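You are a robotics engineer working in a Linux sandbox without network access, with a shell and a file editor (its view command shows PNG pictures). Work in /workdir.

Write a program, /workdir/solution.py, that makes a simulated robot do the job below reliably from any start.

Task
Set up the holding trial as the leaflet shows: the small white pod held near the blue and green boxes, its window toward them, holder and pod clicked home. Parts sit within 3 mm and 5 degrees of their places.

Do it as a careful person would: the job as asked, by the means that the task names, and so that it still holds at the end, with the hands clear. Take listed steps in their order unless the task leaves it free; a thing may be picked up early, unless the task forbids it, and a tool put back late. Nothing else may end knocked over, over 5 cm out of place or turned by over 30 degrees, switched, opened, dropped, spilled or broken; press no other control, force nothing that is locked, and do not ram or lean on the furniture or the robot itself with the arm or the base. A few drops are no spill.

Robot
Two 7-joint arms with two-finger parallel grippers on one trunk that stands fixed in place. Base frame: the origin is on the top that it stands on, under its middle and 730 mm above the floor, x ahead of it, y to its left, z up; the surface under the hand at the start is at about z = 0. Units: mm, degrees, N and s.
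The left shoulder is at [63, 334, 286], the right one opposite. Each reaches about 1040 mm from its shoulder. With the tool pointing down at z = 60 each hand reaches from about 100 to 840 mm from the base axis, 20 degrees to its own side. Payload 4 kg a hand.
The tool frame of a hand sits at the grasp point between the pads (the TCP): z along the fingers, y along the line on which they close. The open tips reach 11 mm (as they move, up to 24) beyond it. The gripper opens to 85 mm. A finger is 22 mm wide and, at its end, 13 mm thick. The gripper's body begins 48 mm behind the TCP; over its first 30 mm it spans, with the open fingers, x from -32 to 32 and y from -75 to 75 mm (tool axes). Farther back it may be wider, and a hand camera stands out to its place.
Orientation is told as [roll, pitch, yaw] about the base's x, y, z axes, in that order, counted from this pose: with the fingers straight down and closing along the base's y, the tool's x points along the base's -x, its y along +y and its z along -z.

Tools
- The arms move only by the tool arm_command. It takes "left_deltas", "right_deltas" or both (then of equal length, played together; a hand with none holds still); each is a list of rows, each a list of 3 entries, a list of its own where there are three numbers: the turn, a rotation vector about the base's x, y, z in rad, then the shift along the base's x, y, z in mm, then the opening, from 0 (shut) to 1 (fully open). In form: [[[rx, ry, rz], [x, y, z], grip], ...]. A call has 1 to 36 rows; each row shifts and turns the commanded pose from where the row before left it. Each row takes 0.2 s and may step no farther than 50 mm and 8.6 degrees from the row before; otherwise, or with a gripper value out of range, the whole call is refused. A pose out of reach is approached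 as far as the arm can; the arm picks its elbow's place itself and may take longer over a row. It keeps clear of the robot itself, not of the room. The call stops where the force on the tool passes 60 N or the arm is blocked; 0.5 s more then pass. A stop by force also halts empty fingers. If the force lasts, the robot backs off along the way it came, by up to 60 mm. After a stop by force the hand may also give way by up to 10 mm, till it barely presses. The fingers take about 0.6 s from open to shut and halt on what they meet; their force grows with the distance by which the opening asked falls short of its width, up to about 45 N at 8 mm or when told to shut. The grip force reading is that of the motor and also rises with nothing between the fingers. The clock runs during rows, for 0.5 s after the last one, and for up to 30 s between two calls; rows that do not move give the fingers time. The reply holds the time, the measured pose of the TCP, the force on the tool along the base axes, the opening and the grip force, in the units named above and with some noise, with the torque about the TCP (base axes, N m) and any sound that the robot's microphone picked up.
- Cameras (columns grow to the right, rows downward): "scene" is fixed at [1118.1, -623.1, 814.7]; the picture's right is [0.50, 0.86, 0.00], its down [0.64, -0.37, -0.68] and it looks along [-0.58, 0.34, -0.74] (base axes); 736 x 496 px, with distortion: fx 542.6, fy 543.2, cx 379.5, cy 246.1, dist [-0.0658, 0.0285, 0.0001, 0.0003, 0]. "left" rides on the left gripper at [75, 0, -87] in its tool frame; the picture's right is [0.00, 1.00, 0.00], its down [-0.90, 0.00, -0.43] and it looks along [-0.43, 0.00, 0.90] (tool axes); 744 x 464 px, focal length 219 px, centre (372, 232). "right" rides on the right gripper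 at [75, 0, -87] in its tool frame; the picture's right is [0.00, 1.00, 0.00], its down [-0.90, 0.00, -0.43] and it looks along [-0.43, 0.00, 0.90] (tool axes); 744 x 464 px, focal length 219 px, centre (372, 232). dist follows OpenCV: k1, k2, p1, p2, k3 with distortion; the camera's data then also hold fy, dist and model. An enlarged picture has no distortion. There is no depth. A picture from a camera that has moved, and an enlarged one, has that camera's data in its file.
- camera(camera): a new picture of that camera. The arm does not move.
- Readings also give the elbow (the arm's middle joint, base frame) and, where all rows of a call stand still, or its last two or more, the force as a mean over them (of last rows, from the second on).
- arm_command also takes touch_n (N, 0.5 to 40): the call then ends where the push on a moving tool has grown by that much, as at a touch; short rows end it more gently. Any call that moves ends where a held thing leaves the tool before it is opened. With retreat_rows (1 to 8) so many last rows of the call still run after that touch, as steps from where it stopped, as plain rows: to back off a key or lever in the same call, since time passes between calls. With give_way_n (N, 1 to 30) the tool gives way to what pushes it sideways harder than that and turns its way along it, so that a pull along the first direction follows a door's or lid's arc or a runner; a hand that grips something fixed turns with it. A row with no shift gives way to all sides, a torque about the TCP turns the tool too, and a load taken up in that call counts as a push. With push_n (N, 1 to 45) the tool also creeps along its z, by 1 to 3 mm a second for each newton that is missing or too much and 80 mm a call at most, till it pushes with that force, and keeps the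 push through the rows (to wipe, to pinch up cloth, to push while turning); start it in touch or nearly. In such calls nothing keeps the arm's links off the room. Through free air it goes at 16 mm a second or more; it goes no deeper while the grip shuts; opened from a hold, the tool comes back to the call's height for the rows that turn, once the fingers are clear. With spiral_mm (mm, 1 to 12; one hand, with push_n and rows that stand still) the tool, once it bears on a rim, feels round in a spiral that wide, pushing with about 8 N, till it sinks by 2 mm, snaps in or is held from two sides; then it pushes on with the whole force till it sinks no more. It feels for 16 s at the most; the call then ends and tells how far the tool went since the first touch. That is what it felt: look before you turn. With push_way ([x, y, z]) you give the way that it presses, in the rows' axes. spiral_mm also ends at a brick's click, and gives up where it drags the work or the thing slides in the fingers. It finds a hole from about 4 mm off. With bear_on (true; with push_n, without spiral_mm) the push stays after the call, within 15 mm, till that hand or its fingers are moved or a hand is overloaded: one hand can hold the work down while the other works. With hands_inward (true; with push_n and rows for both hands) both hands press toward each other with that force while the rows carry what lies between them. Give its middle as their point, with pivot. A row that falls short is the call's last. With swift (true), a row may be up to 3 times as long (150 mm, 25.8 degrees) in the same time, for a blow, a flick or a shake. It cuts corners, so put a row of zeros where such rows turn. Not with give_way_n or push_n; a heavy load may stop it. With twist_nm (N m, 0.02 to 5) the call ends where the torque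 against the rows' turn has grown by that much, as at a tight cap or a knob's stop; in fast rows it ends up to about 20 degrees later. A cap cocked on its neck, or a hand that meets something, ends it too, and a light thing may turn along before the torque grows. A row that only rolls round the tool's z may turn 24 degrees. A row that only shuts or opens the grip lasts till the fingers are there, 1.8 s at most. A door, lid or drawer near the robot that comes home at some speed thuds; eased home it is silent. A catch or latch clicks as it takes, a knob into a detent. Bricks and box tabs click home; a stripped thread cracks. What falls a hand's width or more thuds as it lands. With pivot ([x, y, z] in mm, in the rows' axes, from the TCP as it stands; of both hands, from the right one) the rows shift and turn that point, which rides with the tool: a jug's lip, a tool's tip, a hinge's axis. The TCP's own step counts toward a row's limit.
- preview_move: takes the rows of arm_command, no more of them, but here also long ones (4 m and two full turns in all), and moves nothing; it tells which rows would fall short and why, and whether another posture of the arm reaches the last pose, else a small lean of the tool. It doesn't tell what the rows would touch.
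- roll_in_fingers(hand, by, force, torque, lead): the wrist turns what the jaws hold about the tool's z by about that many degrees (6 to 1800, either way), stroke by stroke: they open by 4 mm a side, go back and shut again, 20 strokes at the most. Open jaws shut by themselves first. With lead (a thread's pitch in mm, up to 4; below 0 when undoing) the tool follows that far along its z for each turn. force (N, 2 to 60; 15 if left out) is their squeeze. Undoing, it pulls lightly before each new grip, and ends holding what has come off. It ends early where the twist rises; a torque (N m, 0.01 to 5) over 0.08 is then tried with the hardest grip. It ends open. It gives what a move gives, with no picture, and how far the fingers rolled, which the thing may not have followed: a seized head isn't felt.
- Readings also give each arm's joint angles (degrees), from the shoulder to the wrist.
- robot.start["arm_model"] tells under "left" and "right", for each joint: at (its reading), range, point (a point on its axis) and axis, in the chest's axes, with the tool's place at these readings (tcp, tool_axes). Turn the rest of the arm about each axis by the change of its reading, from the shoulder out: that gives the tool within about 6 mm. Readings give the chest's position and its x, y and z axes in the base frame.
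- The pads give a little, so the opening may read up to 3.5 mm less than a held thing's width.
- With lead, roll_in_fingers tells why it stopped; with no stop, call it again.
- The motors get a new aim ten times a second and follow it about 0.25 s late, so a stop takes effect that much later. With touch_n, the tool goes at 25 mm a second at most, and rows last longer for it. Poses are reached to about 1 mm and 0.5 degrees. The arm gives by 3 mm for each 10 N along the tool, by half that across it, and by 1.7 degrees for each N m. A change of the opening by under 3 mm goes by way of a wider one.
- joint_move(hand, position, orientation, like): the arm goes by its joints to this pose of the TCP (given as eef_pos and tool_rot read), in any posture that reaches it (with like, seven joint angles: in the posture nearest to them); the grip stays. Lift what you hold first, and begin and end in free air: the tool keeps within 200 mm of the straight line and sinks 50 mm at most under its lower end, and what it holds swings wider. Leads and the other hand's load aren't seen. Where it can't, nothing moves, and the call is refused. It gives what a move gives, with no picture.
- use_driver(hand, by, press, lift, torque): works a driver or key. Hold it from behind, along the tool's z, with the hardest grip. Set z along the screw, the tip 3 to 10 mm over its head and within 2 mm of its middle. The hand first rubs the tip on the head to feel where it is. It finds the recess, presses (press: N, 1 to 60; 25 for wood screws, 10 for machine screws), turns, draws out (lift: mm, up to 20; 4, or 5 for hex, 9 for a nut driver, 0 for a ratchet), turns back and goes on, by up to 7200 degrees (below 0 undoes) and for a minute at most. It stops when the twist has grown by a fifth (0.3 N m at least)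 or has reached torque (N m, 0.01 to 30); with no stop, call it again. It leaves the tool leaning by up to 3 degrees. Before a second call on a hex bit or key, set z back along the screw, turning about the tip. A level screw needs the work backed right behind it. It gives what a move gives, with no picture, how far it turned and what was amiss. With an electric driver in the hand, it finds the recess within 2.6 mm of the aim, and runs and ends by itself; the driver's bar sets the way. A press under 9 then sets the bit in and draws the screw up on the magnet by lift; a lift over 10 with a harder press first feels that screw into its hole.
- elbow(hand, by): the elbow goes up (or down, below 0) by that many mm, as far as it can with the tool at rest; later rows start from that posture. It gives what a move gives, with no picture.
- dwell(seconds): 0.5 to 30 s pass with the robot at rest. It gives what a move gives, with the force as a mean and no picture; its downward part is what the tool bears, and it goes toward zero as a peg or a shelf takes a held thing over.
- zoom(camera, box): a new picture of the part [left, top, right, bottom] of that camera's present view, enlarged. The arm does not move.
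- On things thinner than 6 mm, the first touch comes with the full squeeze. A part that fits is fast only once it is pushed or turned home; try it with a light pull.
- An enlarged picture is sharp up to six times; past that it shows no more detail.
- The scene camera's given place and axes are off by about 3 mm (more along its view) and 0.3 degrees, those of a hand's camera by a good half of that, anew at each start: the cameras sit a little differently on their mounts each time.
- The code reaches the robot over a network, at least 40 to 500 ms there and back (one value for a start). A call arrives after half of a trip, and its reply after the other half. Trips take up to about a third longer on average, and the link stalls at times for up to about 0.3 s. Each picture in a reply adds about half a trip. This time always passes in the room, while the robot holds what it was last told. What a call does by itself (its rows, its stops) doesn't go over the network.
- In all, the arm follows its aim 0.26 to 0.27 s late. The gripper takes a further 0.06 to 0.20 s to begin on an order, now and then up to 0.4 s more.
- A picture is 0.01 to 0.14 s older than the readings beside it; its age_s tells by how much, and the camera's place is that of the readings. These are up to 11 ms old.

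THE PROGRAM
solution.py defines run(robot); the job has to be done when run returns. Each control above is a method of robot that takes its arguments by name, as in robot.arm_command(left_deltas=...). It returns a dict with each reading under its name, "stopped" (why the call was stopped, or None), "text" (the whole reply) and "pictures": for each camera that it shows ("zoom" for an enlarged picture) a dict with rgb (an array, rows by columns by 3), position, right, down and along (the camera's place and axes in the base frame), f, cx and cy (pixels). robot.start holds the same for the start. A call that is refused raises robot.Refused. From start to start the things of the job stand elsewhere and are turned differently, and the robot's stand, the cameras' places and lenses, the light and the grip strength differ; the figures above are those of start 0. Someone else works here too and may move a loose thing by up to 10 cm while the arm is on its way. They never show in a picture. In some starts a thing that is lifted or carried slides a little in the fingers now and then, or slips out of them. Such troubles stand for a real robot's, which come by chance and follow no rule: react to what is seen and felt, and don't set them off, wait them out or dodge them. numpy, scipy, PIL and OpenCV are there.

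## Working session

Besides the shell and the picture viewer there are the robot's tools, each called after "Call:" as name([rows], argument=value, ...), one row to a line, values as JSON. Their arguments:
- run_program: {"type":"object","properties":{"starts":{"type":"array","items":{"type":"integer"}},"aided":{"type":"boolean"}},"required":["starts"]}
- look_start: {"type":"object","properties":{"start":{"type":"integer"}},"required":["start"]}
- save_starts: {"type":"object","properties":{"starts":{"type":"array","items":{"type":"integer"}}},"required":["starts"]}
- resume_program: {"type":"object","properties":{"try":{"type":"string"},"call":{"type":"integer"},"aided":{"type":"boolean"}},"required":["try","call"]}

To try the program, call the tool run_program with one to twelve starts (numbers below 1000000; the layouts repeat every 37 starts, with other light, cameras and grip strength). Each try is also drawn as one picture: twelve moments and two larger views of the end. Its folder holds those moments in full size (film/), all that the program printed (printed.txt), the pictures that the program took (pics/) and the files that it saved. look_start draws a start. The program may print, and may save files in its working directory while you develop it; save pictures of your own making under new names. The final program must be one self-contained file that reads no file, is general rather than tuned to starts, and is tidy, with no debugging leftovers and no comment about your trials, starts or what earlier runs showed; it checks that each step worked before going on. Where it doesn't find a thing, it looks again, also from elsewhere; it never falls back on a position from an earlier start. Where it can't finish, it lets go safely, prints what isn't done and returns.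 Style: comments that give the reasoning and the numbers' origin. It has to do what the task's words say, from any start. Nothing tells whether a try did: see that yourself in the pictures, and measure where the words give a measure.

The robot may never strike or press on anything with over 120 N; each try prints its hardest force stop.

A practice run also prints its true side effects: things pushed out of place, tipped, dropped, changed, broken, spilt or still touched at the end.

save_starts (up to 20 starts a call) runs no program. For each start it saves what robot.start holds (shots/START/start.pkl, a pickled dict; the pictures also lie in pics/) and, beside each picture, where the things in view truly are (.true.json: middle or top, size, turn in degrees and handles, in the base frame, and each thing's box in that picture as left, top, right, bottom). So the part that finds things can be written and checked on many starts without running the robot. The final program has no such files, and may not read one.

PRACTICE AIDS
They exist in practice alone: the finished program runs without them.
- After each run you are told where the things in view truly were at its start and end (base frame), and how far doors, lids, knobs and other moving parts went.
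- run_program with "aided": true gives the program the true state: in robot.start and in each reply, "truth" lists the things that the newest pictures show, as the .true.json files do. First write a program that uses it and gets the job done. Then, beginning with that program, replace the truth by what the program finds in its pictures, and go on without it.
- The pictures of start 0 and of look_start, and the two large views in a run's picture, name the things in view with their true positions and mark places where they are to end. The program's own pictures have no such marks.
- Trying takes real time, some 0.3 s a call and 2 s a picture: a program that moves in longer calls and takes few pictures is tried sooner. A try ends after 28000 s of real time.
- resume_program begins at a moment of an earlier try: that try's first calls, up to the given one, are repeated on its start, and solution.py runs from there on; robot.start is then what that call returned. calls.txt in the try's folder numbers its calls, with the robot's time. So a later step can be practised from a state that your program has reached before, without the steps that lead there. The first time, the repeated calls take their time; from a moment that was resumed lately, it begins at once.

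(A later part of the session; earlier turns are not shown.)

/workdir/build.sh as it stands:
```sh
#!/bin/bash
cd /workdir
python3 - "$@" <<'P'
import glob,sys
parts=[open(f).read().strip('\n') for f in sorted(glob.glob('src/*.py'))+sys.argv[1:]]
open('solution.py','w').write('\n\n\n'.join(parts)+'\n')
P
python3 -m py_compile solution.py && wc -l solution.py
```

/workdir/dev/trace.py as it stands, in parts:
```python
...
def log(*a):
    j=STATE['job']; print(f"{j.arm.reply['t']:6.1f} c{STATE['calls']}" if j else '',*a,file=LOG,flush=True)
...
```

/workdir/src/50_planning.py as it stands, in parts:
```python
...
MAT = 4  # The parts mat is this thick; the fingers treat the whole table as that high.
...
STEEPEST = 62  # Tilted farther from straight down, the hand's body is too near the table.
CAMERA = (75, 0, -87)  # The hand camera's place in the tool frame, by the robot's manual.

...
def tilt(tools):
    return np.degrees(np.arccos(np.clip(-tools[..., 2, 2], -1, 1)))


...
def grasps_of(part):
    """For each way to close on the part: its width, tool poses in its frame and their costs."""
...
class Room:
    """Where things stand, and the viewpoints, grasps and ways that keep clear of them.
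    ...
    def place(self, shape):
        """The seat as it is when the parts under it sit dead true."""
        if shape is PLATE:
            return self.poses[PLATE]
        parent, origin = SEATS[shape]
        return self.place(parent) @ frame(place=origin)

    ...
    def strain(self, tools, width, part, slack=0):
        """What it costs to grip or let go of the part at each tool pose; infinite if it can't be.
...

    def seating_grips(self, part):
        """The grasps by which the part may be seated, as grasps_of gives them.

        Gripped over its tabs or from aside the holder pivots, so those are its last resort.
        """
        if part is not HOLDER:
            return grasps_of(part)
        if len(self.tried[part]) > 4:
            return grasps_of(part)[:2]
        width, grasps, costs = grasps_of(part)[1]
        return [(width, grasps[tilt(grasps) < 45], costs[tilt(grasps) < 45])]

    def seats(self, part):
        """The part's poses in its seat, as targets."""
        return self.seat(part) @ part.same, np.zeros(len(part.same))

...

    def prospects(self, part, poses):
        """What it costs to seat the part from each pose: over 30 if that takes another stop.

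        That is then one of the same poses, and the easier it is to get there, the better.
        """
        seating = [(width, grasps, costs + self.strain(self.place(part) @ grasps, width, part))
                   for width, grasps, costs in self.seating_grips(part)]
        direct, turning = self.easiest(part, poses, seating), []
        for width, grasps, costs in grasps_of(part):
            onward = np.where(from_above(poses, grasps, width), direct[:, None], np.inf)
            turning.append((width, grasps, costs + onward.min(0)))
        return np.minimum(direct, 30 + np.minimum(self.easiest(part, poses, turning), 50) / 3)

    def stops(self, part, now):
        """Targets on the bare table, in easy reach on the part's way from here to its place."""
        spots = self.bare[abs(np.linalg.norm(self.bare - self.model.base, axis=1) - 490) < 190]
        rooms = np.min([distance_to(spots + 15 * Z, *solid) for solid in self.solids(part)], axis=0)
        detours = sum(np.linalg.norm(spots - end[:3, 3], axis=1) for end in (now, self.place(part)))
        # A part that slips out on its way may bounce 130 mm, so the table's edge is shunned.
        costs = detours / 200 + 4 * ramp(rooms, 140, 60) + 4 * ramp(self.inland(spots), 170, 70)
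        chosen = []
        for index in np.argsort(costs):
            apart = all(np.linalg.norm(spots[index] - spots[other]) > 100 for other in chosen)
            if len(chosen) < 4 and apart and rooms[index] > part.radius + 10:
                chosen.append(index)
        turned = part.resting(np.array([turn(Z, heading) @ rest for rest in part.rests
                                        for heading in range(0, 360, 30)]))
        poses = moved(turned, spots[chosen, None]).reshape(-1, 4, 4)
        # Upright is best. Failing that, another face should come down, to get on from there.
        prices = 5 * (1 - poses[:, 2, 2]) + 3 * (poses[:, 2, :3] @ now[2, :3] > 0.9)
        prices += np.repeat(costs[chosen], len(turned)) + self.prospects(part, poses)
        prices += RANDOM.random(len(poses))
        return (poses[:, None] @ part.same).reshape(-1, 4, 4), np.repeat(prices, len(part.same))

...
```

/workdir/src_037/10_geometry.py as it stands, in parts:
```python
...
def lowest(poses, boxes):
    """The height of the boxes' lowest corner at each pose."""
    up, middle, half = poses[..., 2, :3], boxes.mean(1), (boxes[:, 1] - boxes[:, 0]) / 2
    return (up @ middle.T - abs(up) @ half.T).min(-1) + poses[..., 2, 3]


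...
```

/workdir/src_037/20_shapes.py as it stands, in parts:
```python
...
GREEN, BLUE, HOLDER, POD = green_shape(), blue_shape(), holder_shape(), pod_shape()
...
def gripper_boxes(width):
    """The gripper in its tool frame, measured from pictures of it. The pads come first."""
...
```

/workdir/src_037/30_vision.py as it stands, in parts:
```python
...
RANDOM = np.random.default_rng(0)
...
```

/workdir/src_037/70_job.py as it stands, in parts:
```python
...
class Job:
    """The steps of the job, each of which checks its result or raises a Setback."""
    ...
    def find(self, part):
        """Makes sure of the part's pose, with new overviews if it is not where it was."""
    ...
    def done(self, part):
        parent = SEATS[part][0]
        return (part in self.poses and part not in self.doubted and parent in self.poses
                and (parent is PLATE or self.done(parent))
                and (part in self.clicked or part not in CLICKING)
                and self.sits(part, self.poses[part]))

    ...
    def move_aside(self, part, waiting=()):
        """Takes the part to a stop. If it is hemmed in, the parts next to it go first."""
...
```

```bash
cat /tmp/bash_jobs.1000/d37419fa0c83/stdout | tail -45
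```

```text
113-
114-def widened(boxes, margin):
1 L 17 [ 743. -554.] +y/w28t30 +z/w56t0  6s                                                    	 +y/w28t30 +z/w56t0  9s
2 L 30 [ 688. -601.] -y/w42t0 -y/w28t60  3s                                                    	 -y/w42t0 -y/w28t60  5s
3 L 30 [ 788. -506.] -x/w56t30 +z/w56t0  5s                                                    	 -x/w56t30 +z/w56t0  11s
4 L 26 [ 672. -250.] +x/w56t0 +x/w56t50  5s                                                    	 +x/w56t0 +x/w56t60  10s
5 L 24 [ 781. -644.] -z/w56t30 -x/w56t40 +z/w56t0  22s                                         	 -z/w56t20 -z/w56t0 -z/w56t0 -z/w56t0 -z/w56t0 -z/w56t0 -z/w56t0 FAIL 115s
7 L 34 [ 771. -396.] +y/w42t30 +x/w56t50  6s                                                   	 +y/w42t30 +x/w56t50  19s
8 L 26 [ 679. -257.] -y/w42t30 -x/w56t50  12s                                                  	 -y/w42t60 -x/w56t60  14s
9 L 15 [ 787. -423.] -x/w56t60  1s                                                             	 -x/w56t60  1s
10 L 28 [ 834. -439.] +x/w42t30 +y/w42t0 +y/w42t0 +y/w42t0 +y/w28t30 +z/w56t0  34s             	 +x/w42t30 +x/w56t50  6s
11 L 4 [ 779. -452.] -z/w56t50 -x/w56t60  5s                                                   	 -z/w56t50 -x/w56t60  8s
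13 L 33 [ 640. -390.] +y/w28t30 +z/w56t0  4s                                                   	 +y/w28t30 +z/w56t0  15s
14 L 5 [ 780. -337.] -y/w42t10 -y/w28t60  4s                                                   	 -y/w42t10 -y/w28t60  10s
15 L 34 [ 636. -391.] -x/w56t0 -x/w56t60  6s                                                   	 -x/w56t0 -x/w56t60  20s
16 L 19 [ 727. -280.] +x/w56t0 +x/w56t60  4s                                                   	 +x/w56t0 +x/w56t60  10s
17 L 27 [ 732. -446.] -z/w56t50 +x/w56t50  5s                                                  	 -z/w56t50 +x/w56t50  12s
19 L 21 [ 704. -480.] +y/w28t30 +z/w56t0  4s                                                   	 +y/w28t30 +z/w56t0  13s
20 L 33 [ 727. -352.] -y/w28t60  1s                                                            	 -y/w28t60  0s
21 L 28 [ 650. -541.] -x/w56t40 +z/w56t0  8s                                                   	 -x/w56t40 +z/w56t0  15s
22 L 28 [ 863. -482.] +x/w56t20 +x/w56t60  5s                                                  	 +x/w56t20 +x/w56t60  10s
23 L 1 [ 750. -479.] -z/w56t50 +x/w56t50  4s                                                   	 -z/w56t50 +x/w56t50  23s
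25 L 18 [ 692. -648.] +y stuck FAIL 5s                                                         	 +y stuck FAIL 14s
26 L 31 [ 836. -405.] -y/w28t30 +z/w56t0  4s                                                   	 -y/w28t30 +z/w56t0  17s
27 L 0 [ 712. -596.] -x/w56t0 -x/w56t60  5s                                                    	 -x/w56t0 -x/w56t60  17s
28 L 24 [ 742. -544.] +x/w56t10 +x/w56t50  4s                                                  	 +x/w56t10 +x/w56t50  26s
29 L 34 [ 697. -306.] -z/w56t30 -x/w42t0 -x/w56t60  16s                                        	 -z/w56t50 -x/w56t60  17s
31 L 20 [ 797. -453.] +y/w42t40 -x/w56t50  3s                                                  	 +y/w42t40 -x/w56t50  12s
32 L 32 [ 679. -365.] -y/w42t0 -y/w28t60  5s                                                   	 -y/w42t0 -y/w28t60  7s
33 L 32 [ 651. -412.] -x/w56t50  1s                                                            	 -x/w56t50  1s
34 L 2 [ 835. -426.] +x/w42t30 +x/w56t50  4s                                                   	 +x/w42t30 +x/w56t50  8s
35 L 3 [ 782. -371.] -z/w56t60 -x/w56t60  4s                                                   	 -z/w56t60 -x/w56t60  9s
37 L 5 [ 709. -419.] +y/w42t0 +y/w28t60  4s                                                    	 +y/w42t40 -x/w56t60  28s
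38 L 17 [ 774. -503.] -y/w28t60  0s                                                            	 -y/w28t60  1s
39 L 36 [ 728. -454.] -x/w56t0 -x/w56t60  5s                                                   	 -x/w56t0 -x/w56t60  37s
40 L 20 [ 769. -411.] +x/w56t50  0s                                                            	 +x/w56t50  1s
41 L 24 [ 768. -658.] -z/w56t20 -z/w56t0 -z/w56t0 -z/w56t0 -z/w56t40 -x/w56t40 +z/w56t0  24s   	 -z/w56t30 +x/w56t40  46s
43 L 18 [ 683. -564.] +y/w42t0 +y/w28t60  4s                                                   	 +y/w42t0 +y/w28t60  75s
44 L 24 [ 790. -556.] -y/w42t10 -y/w42t0 -y/w28t30 +z/w56t0  12s                               	 -y/w42t10 -y/w28t30 +z/w56t0  33s
45 L 34 [ 662. -324.] -x/w56t0 -x/w56t60  6s                                                   	 -x/w56t0 -x/w56t60  15s
46 L 18 [ 736. -454.] +x/w56t40  0s                                                            	 +x/w56t40  1s
47 L 3 [ 526. -525.] -z/w56t0 -z/w56t0 -z/w56t60 -x/w56t60  14s                                	 -z/w56t0 -z/w56t0 -z/w56t0 -z/w56t60 -x/w56t60  41s
mean 2.021276595744681 max 7.0 fails 1                                                         	mean 1.7826086956521738 max 5.0 fails 2
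mean 1.7 max 3 fails 0
17 L 27 [ 345. -287.] -y/w35t10 -y/w35t30 +z/w45t0  21s
```

```bash
cd /workdir && cp src_037/50_planning.py src/50_planning.py && python3 - <<'E'
f='src/50_planning.py'; s=open(f).read()
a=s.index('    def seating_grips(self, part):'); b=s.index('    def seats(self, part):')
s=s[:a]+'''    def seating_grips(self, part):
        """As grasps_of, but those by which the part may not be seated cost infinitely much.

        Gripped over its tabs or from aside the holder pivots, so those are its last resort.
        """
        grips = []
        for index, (width, grasps, costs) in enumerate(grasps_of(part)):
            if part is HOLDER:
                fit = index < 2 if len(self.tried[part]) > 4 else (index == 1) & (tilt(grasps) < 45)
                costs = np.where(fit, costs, np.inf)
            grips.append((width, grasps, costs))
        return grips

'''+s[b:]
a=s.index('    def prospects(self, part, poses):'); b=s.index('    def stops(self, part, now):')
s=s[:a]+'''    def prospects(self, part, poses):
        """What it costs to seat the part from each pose, by way of two of the others at most."""
        strains, costs, endings = [], [], []
        for (width, grasps, cost), (*_, ending) in zip(grasps_of(part), self.seating_grips(part)):
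            ending = ending + self.strain(self.place(part) @ grasps, width, part)
            tools = poses[:, None] @ grasps
            fair = (tilt(tools) < STEEPEST) & (lowest(tools, gripper_boxes(width)) > MAT + 2)
            # Of the grasps that point the same way and serve the same poses, the best will do.
            order = np.lexsort((cost, ending))
            kinds = np.c_[grasps[:, :3, 1:3].reshape(-1, 6).round(2), fair.T]
            picks = order[np.unique(kinds[order], axis=0, return_index=True)[1]]
            tools, fair = tools[:, picks], fair[:, picks]
            strains.append(np.full(fair.shape, np.inf))
            strains[-1][fair] = self.strain(tools[fair], width, part)
            costs.append(cost[picks])
            endings.append(ending[picks])
        strains, costs, endings = np.hstack(strains), np.hstack(costs), np.hstack(endings)
        values = (strains + endings).min(1)
        for _ in range(2):
            onward = ANOTHER_STOP + costs + (strains + values[:, None]).min(0)
            values = np.minimum(values, (strains + onward).min(1))
        return np.minimum(values, 6 * ANOTHER_STOP)  # Any stop is better than none.

'''+s[b:]
s=s.replace('''        # Upright is best. Failing that, another face should come down, to get on from there.
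        prices = 5 * (1 - poses[:, 2, 2]) + 3 * (poses[:, 2, :3] @ now[2, :3] > 0.9)
        prices += np.repeat(costs[chosen], len(turned)) + self.prospects(part, poses)
        prices += RANDOM.random(len(poses))
''','''        prices = np.repeat(costs[chosen], len(turned)) + self.prospects(part, poses)
        # Upright is best, and chance keeps a new try from repeating the last.
        prices += 5 * (1 - poses[:, 2, 2]) + RANDOM.random(len(poses))
''')
s=s.replace('''CAMERA = (75''','''ANOTHER_STOP = 20  # The cost of one more grip, and so of one more chance to slip.
CAMERA = (75''')
open(f,'w').write(s)
E
grep -n RANDOM src/*.py; python3 dev/mc.py src g 5 1 & python3 dev/mc.py src g 47 1; wait
```

```text
src/30_vision.py:4:RANDOM = np.random.default_rng(0)
src/30_vision.py:332:    rotations = np.concatenate(tipped + [Rotation.random(1000, RANDOM).as_matrix()])
src/30_vision.py:386:        changes = np.vstack([np.zeros(6), RANDOM.normal(size=(149, 6)) * spread])
src/30_vision.py:388:        shifts = np.vstack([np.zeros(3), RANDOM.normal(size=(24, 3)) * spread[3:]])
src/50_planning.py:250:        prices += 5 * (1 - poses[:, 2, 2]) + RANDOM.random(len(poses))
47 L 3 [ 526. -525.] -z/w56t40 +x/w56t40  16s
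mean 2.0 max 2 fails 0
5 L 24 [ 781. -644.] -z/w56t40 -x/w56t40 +z/w56t0  24s
mean 3.0 max 3 fails 0
```

```bash
cd /workdir && cat > dev/x12.py <<'E'
# practice only: first lays the green box on a side (or its top), then lets the program seat it, and ends
def _up(p):
    k=abs(p[2,:3]).argmax(); return ('+' if p[2,k]>0 else '-')+'xyz'[k]
_rng=np.random.default_rng(int(time.time()*1000)%2**32)
_goal=['+y','-y'][int(_rng.integers(2))]; _tipped=[False]
_step=Job.step; _prospects=Room.prospects
def prospects(self,part,poses):
    if _tipped[0]: return _prospects(self,part,poses)
    now=_up(self.poses[part]) if part in self.poses else ''
    r=np.array([0 if _up(p)==_goal else 60 if _up(p)[1]=='x' and _up(p)!=now else 100 for p in poses])
    return r+12*_rng.random(len(poses))
Room.prospects=prospects
def step(self,part):
    if not _tipped[0]:
        self.find(part)
        if _up(self.poses[part])!=_goal: return self.move_aside(part)
        _tipped[0]=True; log('TIPPED',_goal)
    _step(self,part)
Job.step=step
Job.undone=lambda self: [p for p in [GREEN] if not self.done(p)]
Job.exposed=lambda self: {GREEN}
E
./build.sh dev/trace.py dev/x12.py; (python3 dev/mc.py src g 0 48 > mc_g1.txt; python3 dev/mc.py src h 0 30 > mc_h1.txt; python3 dev/mc.py src p 0 48 > mc_p1.txt) > /dev/null 2>&1 &
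sleep 1
```

```text
2005 solution.py
```

Call:
run_program(starts=[1,3,5,17,18,28,33,61], aided=true)

```text
start 1: the program ran to its end; ended at 846 s after 363 calls; force stops 0; side effects: none; picture: runs/041_start1/film.png
truly, at the start (base frame, mm): green trial box middle [754.0, -468.0, 21.0], turned 95.0 degrees; blue trial box middle [610.0, -588.0, 31.0], turned 168.0 degrees; pod holder middle [333.0, -202.0, 58.0], turned 170.0 degrees; small white pod middle [522.0, -124.0, 34.0], turned 150.0 degrees; leaflet middle [365.0, -561.0, 133.0], turned 133.0 degrees; parts mat middle [458.0, -151.0, 2.0], turned 127.0 degrees; trial plate middle [590.0, -357.0, 17.0], turned 135.0 degrees
truly, at the end (base frame, mm): green trial box middle [616.0, -383.0, 30.0], turned 135.0 degrees; blue trial box middle [610.0, -588.0, 31.0], turned 168.0 degrees; pod holder middle [333.0, -202.0, 58.0], turned 170.0 degrees; small white pod middle [522.0, -124.0, 34.0], turned 150.0 degrees; trial plate middle [590.0, -357.0, 17.0], turned 135.0 degrees; leaflet middle [365.0, -561.0, 133.0], turned 133.0 degrees; parts mat middle [458.0, -151.0, 2.0], turned 127.0 degrees
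Setback: the green box is not squarely between the fingers
Setback: the part has slipped out of the fingers

start 3: the program ran to its end; ended at 408 s after 169 calls; force stops 0; side effects: none; picture: runs/041_start3/film.png
truly, at the start (base frame, mm): green trial box middle [716.0, -490.0, 21.0], turned 24.0 degrees; blue trial box middle [633.0, -598.0, 31.0], turned -29.0 degrees; pod holder middle [392.0, -352.0, 57.0], turned 128.0 degrees; small white pod middle [465.0, -226.0, 14.0], turned -114.0 degrees; leaflet middle [338.0, -558.0, 133.0], turned 138.0 degrees; trial plate middle [590.0, -357.0, 17.0], turned 135.0 degrees; parts mat middle [381.0, -189.0, 2.0], turned 138.0 degrees
truly, at the end (base frame, mm): green trial box middle [616.0, -383.0, 30.0], turned 135.0 degrees; blue trial box middle [633.0, -598.0, 31.0], turned -29.0 degrees; pod holder middle [392.0, -352.0, 57.0], turned 128.0 degrees; small white pod middle [465.0, -226.0, 14.0], turned -114.0 degrees; trial plate middle [590.0, -357.0, 17.0], turned 135.0 degrees; leaflet middle [338.0, -558.0, 133.0], turned 138.0 degrees; parts mat middle [381.0, -189.0, 2.0], turned 138.0 degrees

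start 5: the program ran to its end; ended at 336 s after 141 calls; force stops 0; side effects: none; picture: runs/041_start5/film.png
truly, at the start (base frame, mm): green trial box middle [768.0, -532.0, 21.0], turned -43.0 degrees; blue trial box middle [607.0, -647.0, 31.0], turned 93.0 degrees; pod holder middle [315.0, -197.0, 61.0], turned 43.0 degrees; small white pod middle [337.0, -96.0, 14.0], turned -59.0 degrees; leaflet middle [291.0, -516.0, 133.0], turned 137.0 degrees; trial plate middle [590.0, -357.0, 17.0], turned 135.0 degrees; parts mat middle [354.0, -210.0, 2.0], turned 125.0 degrees
truly, at the end (base frame, mm): green trial box middle [616.0, -383.0, 30.0], turned 135.0 degrees; blue trial box middle [607.0, -647.0, 31.0], turned 93.0 degrees; pod holder middle [315.0, -197.0, 61.0], turned 43.0 degrees; small white pod middle [337.0, -96.0, 14.0], turned -59.0 degrees; trial plate middle [590.0, -357.0, 17.0], turned 135.0 degrees; leaflet middle [291.0, -516.0, 133.0], turned 137.0 degrees; parts mat middle [354.0, -210.0, 2.0], turned 125.0 degrees

start 17: the program ran to its end; ended at 532 s after 211 calls; force stops 0; side effects: none; picture: runs/041_start17/film.png
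truly, at the start (base frame, mm): green trial box middle [759.0, -527.0, 21.0], turned 34.0 degrees; blue trial box middle [602.0, -574.0, 31.0], turned -180.0 degrees; pod holder middle [425.0, -193.0, 61.0], turned -101.0 degrees; small white pod middle [542.0, -174.0, 33.0], turned 166.0 degrees; leaflet middle [314.0, -514.0, 133.0], turned 136.0 degrees; parts mat middle [436.0, -140.0, 2.0], turned 107.0 degrees; trial plate middle [590.0, -357.0, 17.0], turned 135.0 degrees
truly, at the end (base frame, mm): green trial box middle [616.0, -382.0, 30.0], turned 135.0 degrees; blue trial box middle [602.0, -574.0, 31.0], turned -180.0 degrees; pod holder middle [425.0, -193.0, 61.0], turned -101.0 degrees; small white pod middle [542.0, -174.0, 33.0], turned 166.0 degrees; trial plate middle [590.0, -357.0, 17.0], turned 135.0 degrees; leaflet middle [314.0, -514.0, 133.0], turned 136.0 degrees; parts mat middle [436.0, -140.0, 2.0], turned 107.0 degrees
Setback: the green box is not where it should be

start 18: the program ran to its end; ended at 359 s after 136 calls; force stops 0; side effects: none; picture: runs/041_start18/film.png
truly, at the start (base frame, mm): green trial box middle [744.0, -519.0, 21.0], turned 31.0 degrees; blue trial box middle [617.0, -554.0, 31.0], turned 86.0 degrees; pod holder middle [409.0, -307.0, 17.0], turned -62.0 degrees; small white pod middle [631.0, -231.0, 30.0], turned -99.0 degrees; leaflet middle [331.0, -527.0, 133.0], turned 140.0 degrees; parts mat middle [375.0, -180.0, 2.0], turned 118.0 degrees; trial plate middle [590.0, -357.0, 17.0], turned 135.0 degrees
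truly, at the end (base frame, mm): green trial box middle [615.0, -383.0, 30.0], turned 135.0 degrees; blue trial box middle [617.0, -554.0, 31.0], turned 86.0 degrees; pod holder middle [409.0, -307.0, 17.0], turned -62.0 degrees; small white pod middle [631.0, -231.0, 30.0], turned -99.0 degrees; trial plate middle [590.0, -357.0, 17.0], turned 135.0 degrees; leaflet middle [331.0, -527.0, 133.0], turned 140.0 degrees; parts mat middle [375.0, -180.0, 2.0], turned 118.0 degrees

start 28: the program ran to its end; ended at 333 s after 138 calls; force stops 0; side effects: none; picture: runs/041_start28/film.png
truly, at the start (base frame, mm): green trial box middle [866.0, -494.0, 21.0], turned 65.0 degrees; blue trial box middle [697.0, -626.0, 31.0], turned 60.0 degrees; pod holder middle [496.0, -367.0, 17.0], turned 119.0 degrees; small white pod middle [519.0, -193.0, 34.0], turned 4.0 degrees; leaflet middle [360.0, -568.0, 133.0], turned 140.0 degrees; parts mat middle [523.0, -231.0, 2.0], turned 111.0 degrees; trial plate middle [661.0, -428.0, 17.0], turned 135.0 degrees
truly, at the end (base frame, mm): green trial box middle [686.0, -453.0, 30.0], turned 135.0 degrees; blue trial box middle [697.0, -626.0, 31.0], turned 60.0 degrees; pod holder middle [496.0, -367.0, 17.0], turned 119.0 degrees; small white pod middle [519.0, -193.0, 34.0], turned 4.0 degrees; trial plate middle [661.0, -428.0, 17.0], turned 135.0 degrees; leaflet middle [360.0, -568.0, 133.0], turned 140.0 degrees; parts mat middle [523.0, -231.0, 2.0], turned 111.0 degrees

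start 33: the program ran to its end; ended at 1141 s after 481 calls; force stops 0; side effects: none; picture: runs/041_start33/film.png
truly, at the start (base frame, mm): green trial box middle [710.0, -387.0, 21.0], turned 116.0 degrees; blue trial box middle [792.0, -542.0, 31.0], turned -31.0 degrees; pod holder middle [383.0, -217.0, 27.0], turned -37.0 degrees; small white pod middle [411.0, -106.0, 33.0], turned 50.0 degrees; parts mat middle [342.0, -83.0, 2.0], turned 137.0 degrees; leaflet middle [357.0, -539.0, 133.0], turned 134.0 degrees; trial plate middle [520.0, -286.0, 17.0], turned 135.0 degrees
truly, at the end (base frame, mm): green trial box middle [545.0, -312.0, 30.0], turned 135.0 degrees; blue trial box middle [823.0, -557.0, 31.0], turned 16.0 degrees; pod holder middle [383.0, -217.0, 27.0], turned -37.0 degrees; small white pod middle [411.0, -106.0, 33.0], turned 50.0 degrees; trial plate middle [520.0, -286.0, 17.0], turned 135.0 degrees; leaflet middle [357.0, -539.0, 133.0], turned 134.0 degrees; parts mat middle [342.0, -83.0, 2.0], turned 137.0 degrees
Setback: the part has slipped out of the fingers
Setback: the part has slipped out of the fingers
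Setback: the part has slipped out of the fingers
Setback: the green box is not squarely between the fingers
Setback: the part has slipped out of the fingers

start 61: the program ran to its end; ended at 519 s after 208 calls; force stops 0; side effects: none; picture: runs/041_start61/film.png
truly, at the start (base frame, mm): green trial box middle [822.0, -666.0, 21.0], turned 170.0 degrees; blue trial box middle [680.0, -672.0, 31.0], turned -145.0 degrees; pod holder middle [433.0, -177.0, 61.0], turned -37.0 degrees; small white pod middle [525.0, -209.0, 34.0], turned 60.0 degrees; leaflet middle [410.0, -528.0, 133.0], turned 133.0 degrees; parts mat middle [484.0, -199.0, 2.0], turned 125.0 degrees
truly, at the end (base frame, mm): green trial box middle [687.0, -453.0, 30.0], turned 135.0 degrees; blue trial box middle [680.0, -672.0, 31.0], turned -145.0 degrees; pod holder middle [433.0, -177.0, 61.0], turned -37.0 degrees; small white pod middle [525.0, -209.0, 34.0], turned 60.0 degrees; trial plate middle [661.0, -428.0, 17.0], turned 135.0 degrees; leaflet middle [410.0, -528.0, 133.0], turned 133.0 degrees; parts mat middle [484.0, -199.0, 2.0], turned 125.0 degrees
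```

```bash
cd /workdir; for d in runs/041*; do echo "== $(basename $d)"; grep -E "SETBACK|TIPPED|push_home|transfer|Traceback|left the" $d/log.txt | sed -E 's/ q \[\[.*//' | cut -c1-150; done
```

```text
== 041_start1
 142.7 c48   transfer w56 tilt 30->60 tip [-11.  -0.  22.] to (690.0,-520.0,42.0) y-90.0 t90.0
 226.3 c83   transfer w56 tilt 0->0 tip [13.  0. 21.] to (690.0,-520.0,42.0) y150.0 t90.0
 338.6 c130   transfer w56 tilt 0->0 tip [13.  0. 21.] to (274.0,-48.0,42.0) y90.0 t90.0
 406.1 c162   transfer w42 tilt 50->40 tip [-26. -17.  21.] to (378.0,-48.0,28.0) y150.0 t90.0
 476.7 c194 TIPPED -y
 513.0 c211   transfer: none 1 1s
 513.0 c211   transfer w42 tilt 0->0 tip [-18.   3.  21.] to (218.0,40.0,28.0) y-90.0 t90.0
 587.0 c244   transfer w28 tilt 60->30 tip [-28.  -2.  41.] to (615.7,-382.7,30.0) y134.9 t0.0
 620.2 c256 !! SETBACK in check_grip : the green box is not squarely between the fingers
 620.2 c257     arm_command {} heard None stopped in row 1 : the held thing left the tool; the comma [257.9, 69.2, 72.0] w 0.1 
 703.5 c296   transfer w56 tilt 1->0 tip [ 0.  0. 17.] to (615.7,-382.7,30.0) y134.9 t0.0
 736.0 c310     arm_command {} heard None stopped in row 6 : the held thing left the tool; the comma [614.6, -380.8, 71.5] w 0.2 
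 738.6 c310 !! SETBACK in carry : the part has slipped out of the fingers
== 041_start17
 157.9 c48   transfer w28 tilt 60->30 tip [-28.  -8.  45.] to (281.9,-111.9,28.0) y150.0 t90.0
 177.2 c55 !! SETBACK in confirm : the green box is not where it should be
 264.6 c92   transfer w28 tilt 59->30 tip [-28.  -8.  45.] to (585.9,-743.9,28.0) y-150.0 t90.0
 340.9 c126 TIPPED +y
 360.7 c137   transfer: none 1 0s
 360.7 c137   transfer w28 tilt 30->60 tip [-28.  -8.  45.] to (513.9,-471.9,21.0) y30.0 t0.0
 450.2 c172   transfer w56 tilt 0->0 tip [ 0.  0. 17.] to (615.7,-382.5,30.1) y135.1 t0.0
 500.6 c195   push_home True snapped False err place [0.6 0.2] F [-0.1, -2.4, -0.4]
== 041_start18
 145.8 c45   transfer w28 tilt 30->60 tip [-28.   2.  41.] to (513.7,-464.2,28.0) y150.0 t90.0
 242.5 c82 TIPPED +y
 268.6 c94   transfer w28 tilt 60->30 tip [-28.   2.  41.] to (615.8,-382.8,30.1) y134.9 t0.0
 321.2 c118   push_home True snapped False err place [0.7 0.2] F [-0.9, 0.7, 0.3]
== 041_start28
 132.8 c46   transfer w28 tilt 30->60 tip [-28.   2.  41.] to (554.1,-512.0,28.0) y180.0 t90.0
 230.3 c86 TIPPED +y
 257.9 c98   transfer w28 tilt 60->30 tip [-28.   2.  41.] to (686.5,-453.3,30.1) y134.9 t0.0
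 304.2 c121   push_home True snapped False err place [0.4 0.3] F [0.3, 0.1, 0.5]
== 041_start3
 142.2 c47   transfer w28 tilt 60->30 tip [-28.  -8.  45.] to (466.0,-432.1,28.0) y120.0 t90.0
 217.2 c83 TIPPED +y
 241.9 c95   transfer: none 1 1s
 241.9 c95   transfer w28 tilt 30->60 tip [-28.  -8.  45.] to (266.0,-32.1,21.0) y-150.0 t0.0
 328.8 c129   transfer w56 tilt 0->0 tip [ 0.  0. 17.] to (615.9,-382.6,30.1) y135.0 t0.0
 377.4 c152   push_home True snapped False err place [0.7 0.4] F [-0.5, -0.4, 0.1]
== 041_start33
 148.1 c49   transfer w28 tilt 59->30 tip [-28.  -8.  45.] to (666.0,-583.9,28.0) y-150.0 t90.0
 179.5 c63     arm_command {} heard None stopped in row 20 : the held thing left the tool; the comm [686.9, -487.7, 90.2] w 0.0 
 184.9 c63 !! SETBACK in carry : the part has slipped out of the fingers
 268.1 c102   transfer w28 tilt 30->60 tip [-28.   2.  41.] to (698.0,-415.9,28.0) y-150.0 t90.0
 295.7 c115     arm_command {} heard None stopped in row 9 : the held thing left the tool; the comma [694.6, -505.5, 176.5] w 0.1 
 299.4 c115 !! SETBACK in carry : the part has slipped out of the fingers
 387.4 c155   transfer w56 tilt 50->40 tip [-17.  -0.  35.] to (650.0,-479.9,42.0) y-90.0 t90.0
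 462.6 c189   transfer w56 tilt 0->0 tip [13.  0. 21.] to (650.0,-479.9,42.0) y150.0 t90.0
 524.6 c222   transfer w42 tilt 30->60 tip [-24.  28.  21.] to (650.0,-479.9,28.0) y120.0 t90.0
 557.4 c237     arm_command {} heard None stopped in row 30 : the held thing left the tool; the comm [652.1, -485.2, 85.4] w 0.2 
 565.7 c237 !! SETBACK in carry : the part has slipped out of the fingers
 650.9 c277 TIPPED +y
 672.4 c288   transfer: none 1 1s
 672.4 c288   transfer w42 tilt 1->0 tip [-18.  -3.  21.] to (578.0,-503.9,28.0) y180.0 t90.0
 700.0 c298 !! SETBACK in check_grip : the green box is not squarely between the fingers
 828.7 c351   transfer: none 1 0s
 828.7 c351   transfer w42 tilt 0->0 tip [-18.  -3.  21.] to (602.0,-503.9,28.0) y180.0 t90.0
 865.4 c364     arm_command {} heard None stopped in row 12 : the held thing left the tool; the comm [635.7, -501.6, 80.2] w 0.2 
 869.3 c364 !! SETBACK in carry : the part has slipped out of the fingers
 952.3 c403   transfer: none 1 0s
 952.3 c403   transfer w42 tilt 30->60 tip [-22.  10.  21.] to (722.0,-407.9,42.0) y30.0 t90.0
1051.6 c438   transfer w56 tilt 50->40 tip [-5. -0. 31.] to (545.1,-312.0,30.0) y135.1 t0.0
1102.8 c462   push_home True snapped False err place [0.2 0.2] F [-0.4, 0.4, 0.6]
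== 041_start5
 145.3 c48   transfer w28 tilt 30->60 tip [-28.  -2.  41.] to (545.7,-512.0,28.0) y0.0 t90.0
 221.0 c85 TIPPED -y
 247.9 c97   transfer w28 tilt 60->30 tip [-28.  -2.  41.] to (615.8,-382.6,30.2) y134.9 t0.0
 301.9 c122   push_home True snapped False err place [0.5 0.9] F [0.1, -0.2, 1.3]
== 041_start61
 140.7 c46   transfer w56 tilt 50->40 tip [-17.   0.  35.] to (489.8,-320.1,42.0) y150.0 t90.0
 218.6 c80   transfer w42 tilt 30->60 tip [-24.  28.  21.] to (289.8,-112.1,28.0) y-60.0 t90.0
 309.2 c119 TIPPED +y
 338.5 c131   transfer: none 1 1s
 338.5 c131   transfer w42 tilt 1->0 tip [-18.  -3.  21.] to (489.8,-320.1,28.0) y30.0 t90.0
 423.3 c165   transfer w28 tilt 60->30 tip [-28.   2.  41.] to (686.4,-453.4,30.2) y134.8 t0.0
 485.1 c190   push_home True snapped False err place [0.8 0.1] F [0.2, 0.9, 1.2]
```

```bash
cd /workdir && pgrep -af mc.py; for p in g h p; do tail -qn1 mc_${p}0.txt mc_${p}1.txt; done; awk 'NF>9' mc_g1.txt mc_h1.txt mc_p1.txt | cut -c1-120; grep -c w28t60 mc_g1.txt
```

```text
mean 2.021276595744681 max 7.0 fails 1
mean 1.7659574468085106 max 3.0 fails 1
mean 1.7333333333333334 max 4 fails 0
mean 1.7 max 3 fails 0
mean 1.5625 max 3 fails 0
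mean 1.5416666666666667 max 2 fails 0
5 L 24 [ 781. -644.] -z/w56t40 -x/w56t40 +z/w56t0  40s
14 L 5 [ 780. -337.] -y/w42t10 -y/w28t30 +z/w56t0  37s
25 L 18 [ 692. -648.] +y stuck FAIL 8s
44 L 24 [ 790. -556.] -y/w42t10 -y/w28t30 +z/w56t0  16s
17 L 27 [ 345. -287.] -y/w35t10 -y/w35t30 +z/w45t0  24s
6
```

```bash
cd /workdir && grep -A14 "587.0 c244" runs/041_start1/log.txt | cut -c1-200; echo; grep -A7 "672.4 c288   transfer w42" runs/041_start33/log.txt | cut -c1-200; for s in 18 28 5 61; do grep -A9 "transfer w28 tilt 60->30.*y134" runs/041_start$s/log.txt | grep hold | cut -c1-170; done
```

```text
 587.0 c244   search green v[38, 39] m0.89 e769 iv1.0 (218.1,41.8,27.6) y-89.9 t89.7 T(218, 42, 28) y-90 t90 rival m0.89 e572  6s
 587.0 c244   transfer w28 tilt 60->30 tip [-28.  -2.  41.] to (615.7,-382.7,30.0) y134.9 t0.0 q [[41, 71, 0, 66, -34, 95, 153], [4, 70, 0, 37, 19, 96, 39]] 0s
 611.9 c252   confirm green v40 m0.86 iv0.65 moved [0.8 0.6] (218.0,41.7,28.3) y-89.9 t90.1 T(218, 42, 28) y-90 t90
 620.2 c256 !! SETBACK in check_grip : the green box is not squarely between the fingers
 620.2 c257     arm_command {} heard None stopped in row 1 : the held thing left the tool; the comma [257.9, 69.2, 72.0] w 0.1 
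 626.3 c259 overview (0,)
 636.6 c263     posture fix [-23.  -1. -33.  -1.   8.  -5.  -9.]
 669.9 c284   search green v[41, 42, 43, 44] m0.81 e1512 iv2.2 (206.0,50.3,22.4) y-100.3 t0.5 T(206, 50, 21) y-100 t0 rival m0.65 e1106  15s
 669.9 c284 STEP green box
 700.7 c294     posture fix [ 15.  -2.  21.   0. -12.  -1.  12.]
 703.5 c296   search green v[45, 46] m0.75 e1022 iv1.4 (205.8,50.3,20.3) y-100.8 t0.8 T(206, 50, 21) y-100 t0 rival m0.74 e594  5s
 703.5 c296   transfer w56 tilt 1->0 tip [ 0.  0. 17.] to (615.7,-382.7,30.0) y134.9 t0.0 q [[68, 37, 0, 114, -2, 28, 12], [-6, 49, 0, 81, 0, 49, -40]] 1s
 717.3 c302   confirm green v47 m0.84 iv0.61 moved [0.6 0.4] (205.8,50.4,20.9) y-100.6 t0.7 T(206, 50, 21) y-100 t0
 726.4 c308   hold v48 m0.84 change [-0.1  0.1 -0.1] [-0.2 -0.3  0.3] (206.1,48.8,51.0) y-100.9 t0.6 T(206, 49, 51) y-101 t0 3s
 736.0 c310     arm_command {} heard None stopped in row 6 : the held thing left the tool; the comma [614.6, -380.8, 71.5] w 0.2 
 738.6 c310 !! SETBACK in carry : the part has slipped out of the fingers

 672.4 c288   transfer w42 tilt 1->0 tip [-18.  -3.  21.] to (578.0,-503.9,28.0) y180.0 t90.0 q [[-16, 56, 0, 66, 0, 58, -44], [-18, 50, 0, 80, 0, 50, 18]] 1s
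 691.5 c294   confirm green v46 m0.78 iv0.26 moved [0.7 0.3] (648.1,-481.7,28.5) y119.9 t89.6 T(648, -482, 28) y120 t90
 700.0 c298 !! SETBACK in check_grip : the green box is not squarely between the fingers
 705.8 c301 overview (0,)
 722.6 c309     SHORT [-0.1  2.6 -4. ] [ 447. -425.  348.] [-43.4  17.7 -16.   84.1 -19.1  87.5 110.2] 12 t_elbow: [148.9, -420.5, 685.1] right joints allow a turn about the tool's z of: [300.0, -70.0
 723.6 c311     posture fix [11. -1. 16. -0. -4.  2.  4.]
 748.8 c326   search green v[47, 48, 49, 50] m0.62 e1206 iv2.1 (665.6,-477.5,27.1) y-59.3 t89.3 T(665, -477, 28) y121 t90 rival m0.61 e1180  11s
 748.8 c326 STEP green box
 297.8 c107   hold v18 m0.78 change [ 0.1 -0.1 -0.2] [-0.1 -0.  -0.1] (515.8,-465.5,58.3) y150.0 t90.1 T(515, -466, 58) y150 t90 3s
 311.4 c112   hold v19 m0.78 change [ 0. -0.  0.] [-0.1 -0.4 -0.1] (615.1,-382.5,53.4) y135.0 t0.5 T(615, -383, 53) y135 t0 3s
 321.2 c118   hold v21 m0.77 change [ 0.1 -0.  -0. ] [-0.1 -0.   0. ] (615.3,-383.0,30.6) y135.1 t0.1 T(615, -383, 30) y135 t0 3s
 284.3 c111   hold v19 m0.77 change [ 0.1 -0.1 -0.2] [-0.1 -0.1  0.1] (552.3,-511.3,56.8) y180.0 t90.1 T(552, -511, 57) y180 t90 3s
 295.2 c115   hold v20 m0.78 change [ 0. -0.  0.] [ 0.  -0.3 -0.1] (685.2,-453.8,54.2) y135.1 t0.2 T(685, -454, 54) y135 t0 3s
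 304.2 c121   hold v22 m0.78 change [ 0.2 -0.  -0. ] [-0.   0.   0.2] (686.4,-453.4,30.4) y135.0 t0.3 T(686, -453, 30) y135 t0 3s
 273.8 c110   hold v19 m0.76 change [-0.1  0.3 -0.1] [ 0.1 -0.  -0. ] (545.1,-511.0,58.2) y-0.0 t90.0 T(545, -511, 58) y0 t90 3s
 289.0 c115   hold v20 m0.79 change [-0.1  0.   0.1] [ 0.  -0.3 -0.1] (617.3,-384.9,55.5) y135.1 t0.3 T(617, -385, 55) y135 t0 3s
 301.9 c122   hold v22 m0.80 change [ 0.1 -0.  -0.1] [ 0.2 -0.4 -0.1] (616.3,-382.7,30.2) y134.2 t0.6 T(616, -383, 30) y134 t0 2s
 456.3 c179   hold v29 m0.77 change [0.2 0.2 0.1] [ 0.2  0.1 -0.2] (490.6,-320.2,57.1) y30.1 t89.7 T(490, -320, 57) y30 t90 2s
 474.9 c184   hold v30 m0.77 change [-0.1  0.   0.1] [ 0.1  0.1 -0.1] (688.5,-451.9,53.6) y134.9 t0.2 T(689, -452, 54) y135 t0 3s
 485.1 c190   hold v32 m0.78 change [ 0.1 -0.1 -0.1] [0.  0.  0.1] (686.6,-452.7,30.4) y134.9 t0.1 T(687, -453, 30) y135 t0 2s
```

```bash
cd /workdir && ./build.sh dev/trace.py
```

```text
1982 solution.py
```

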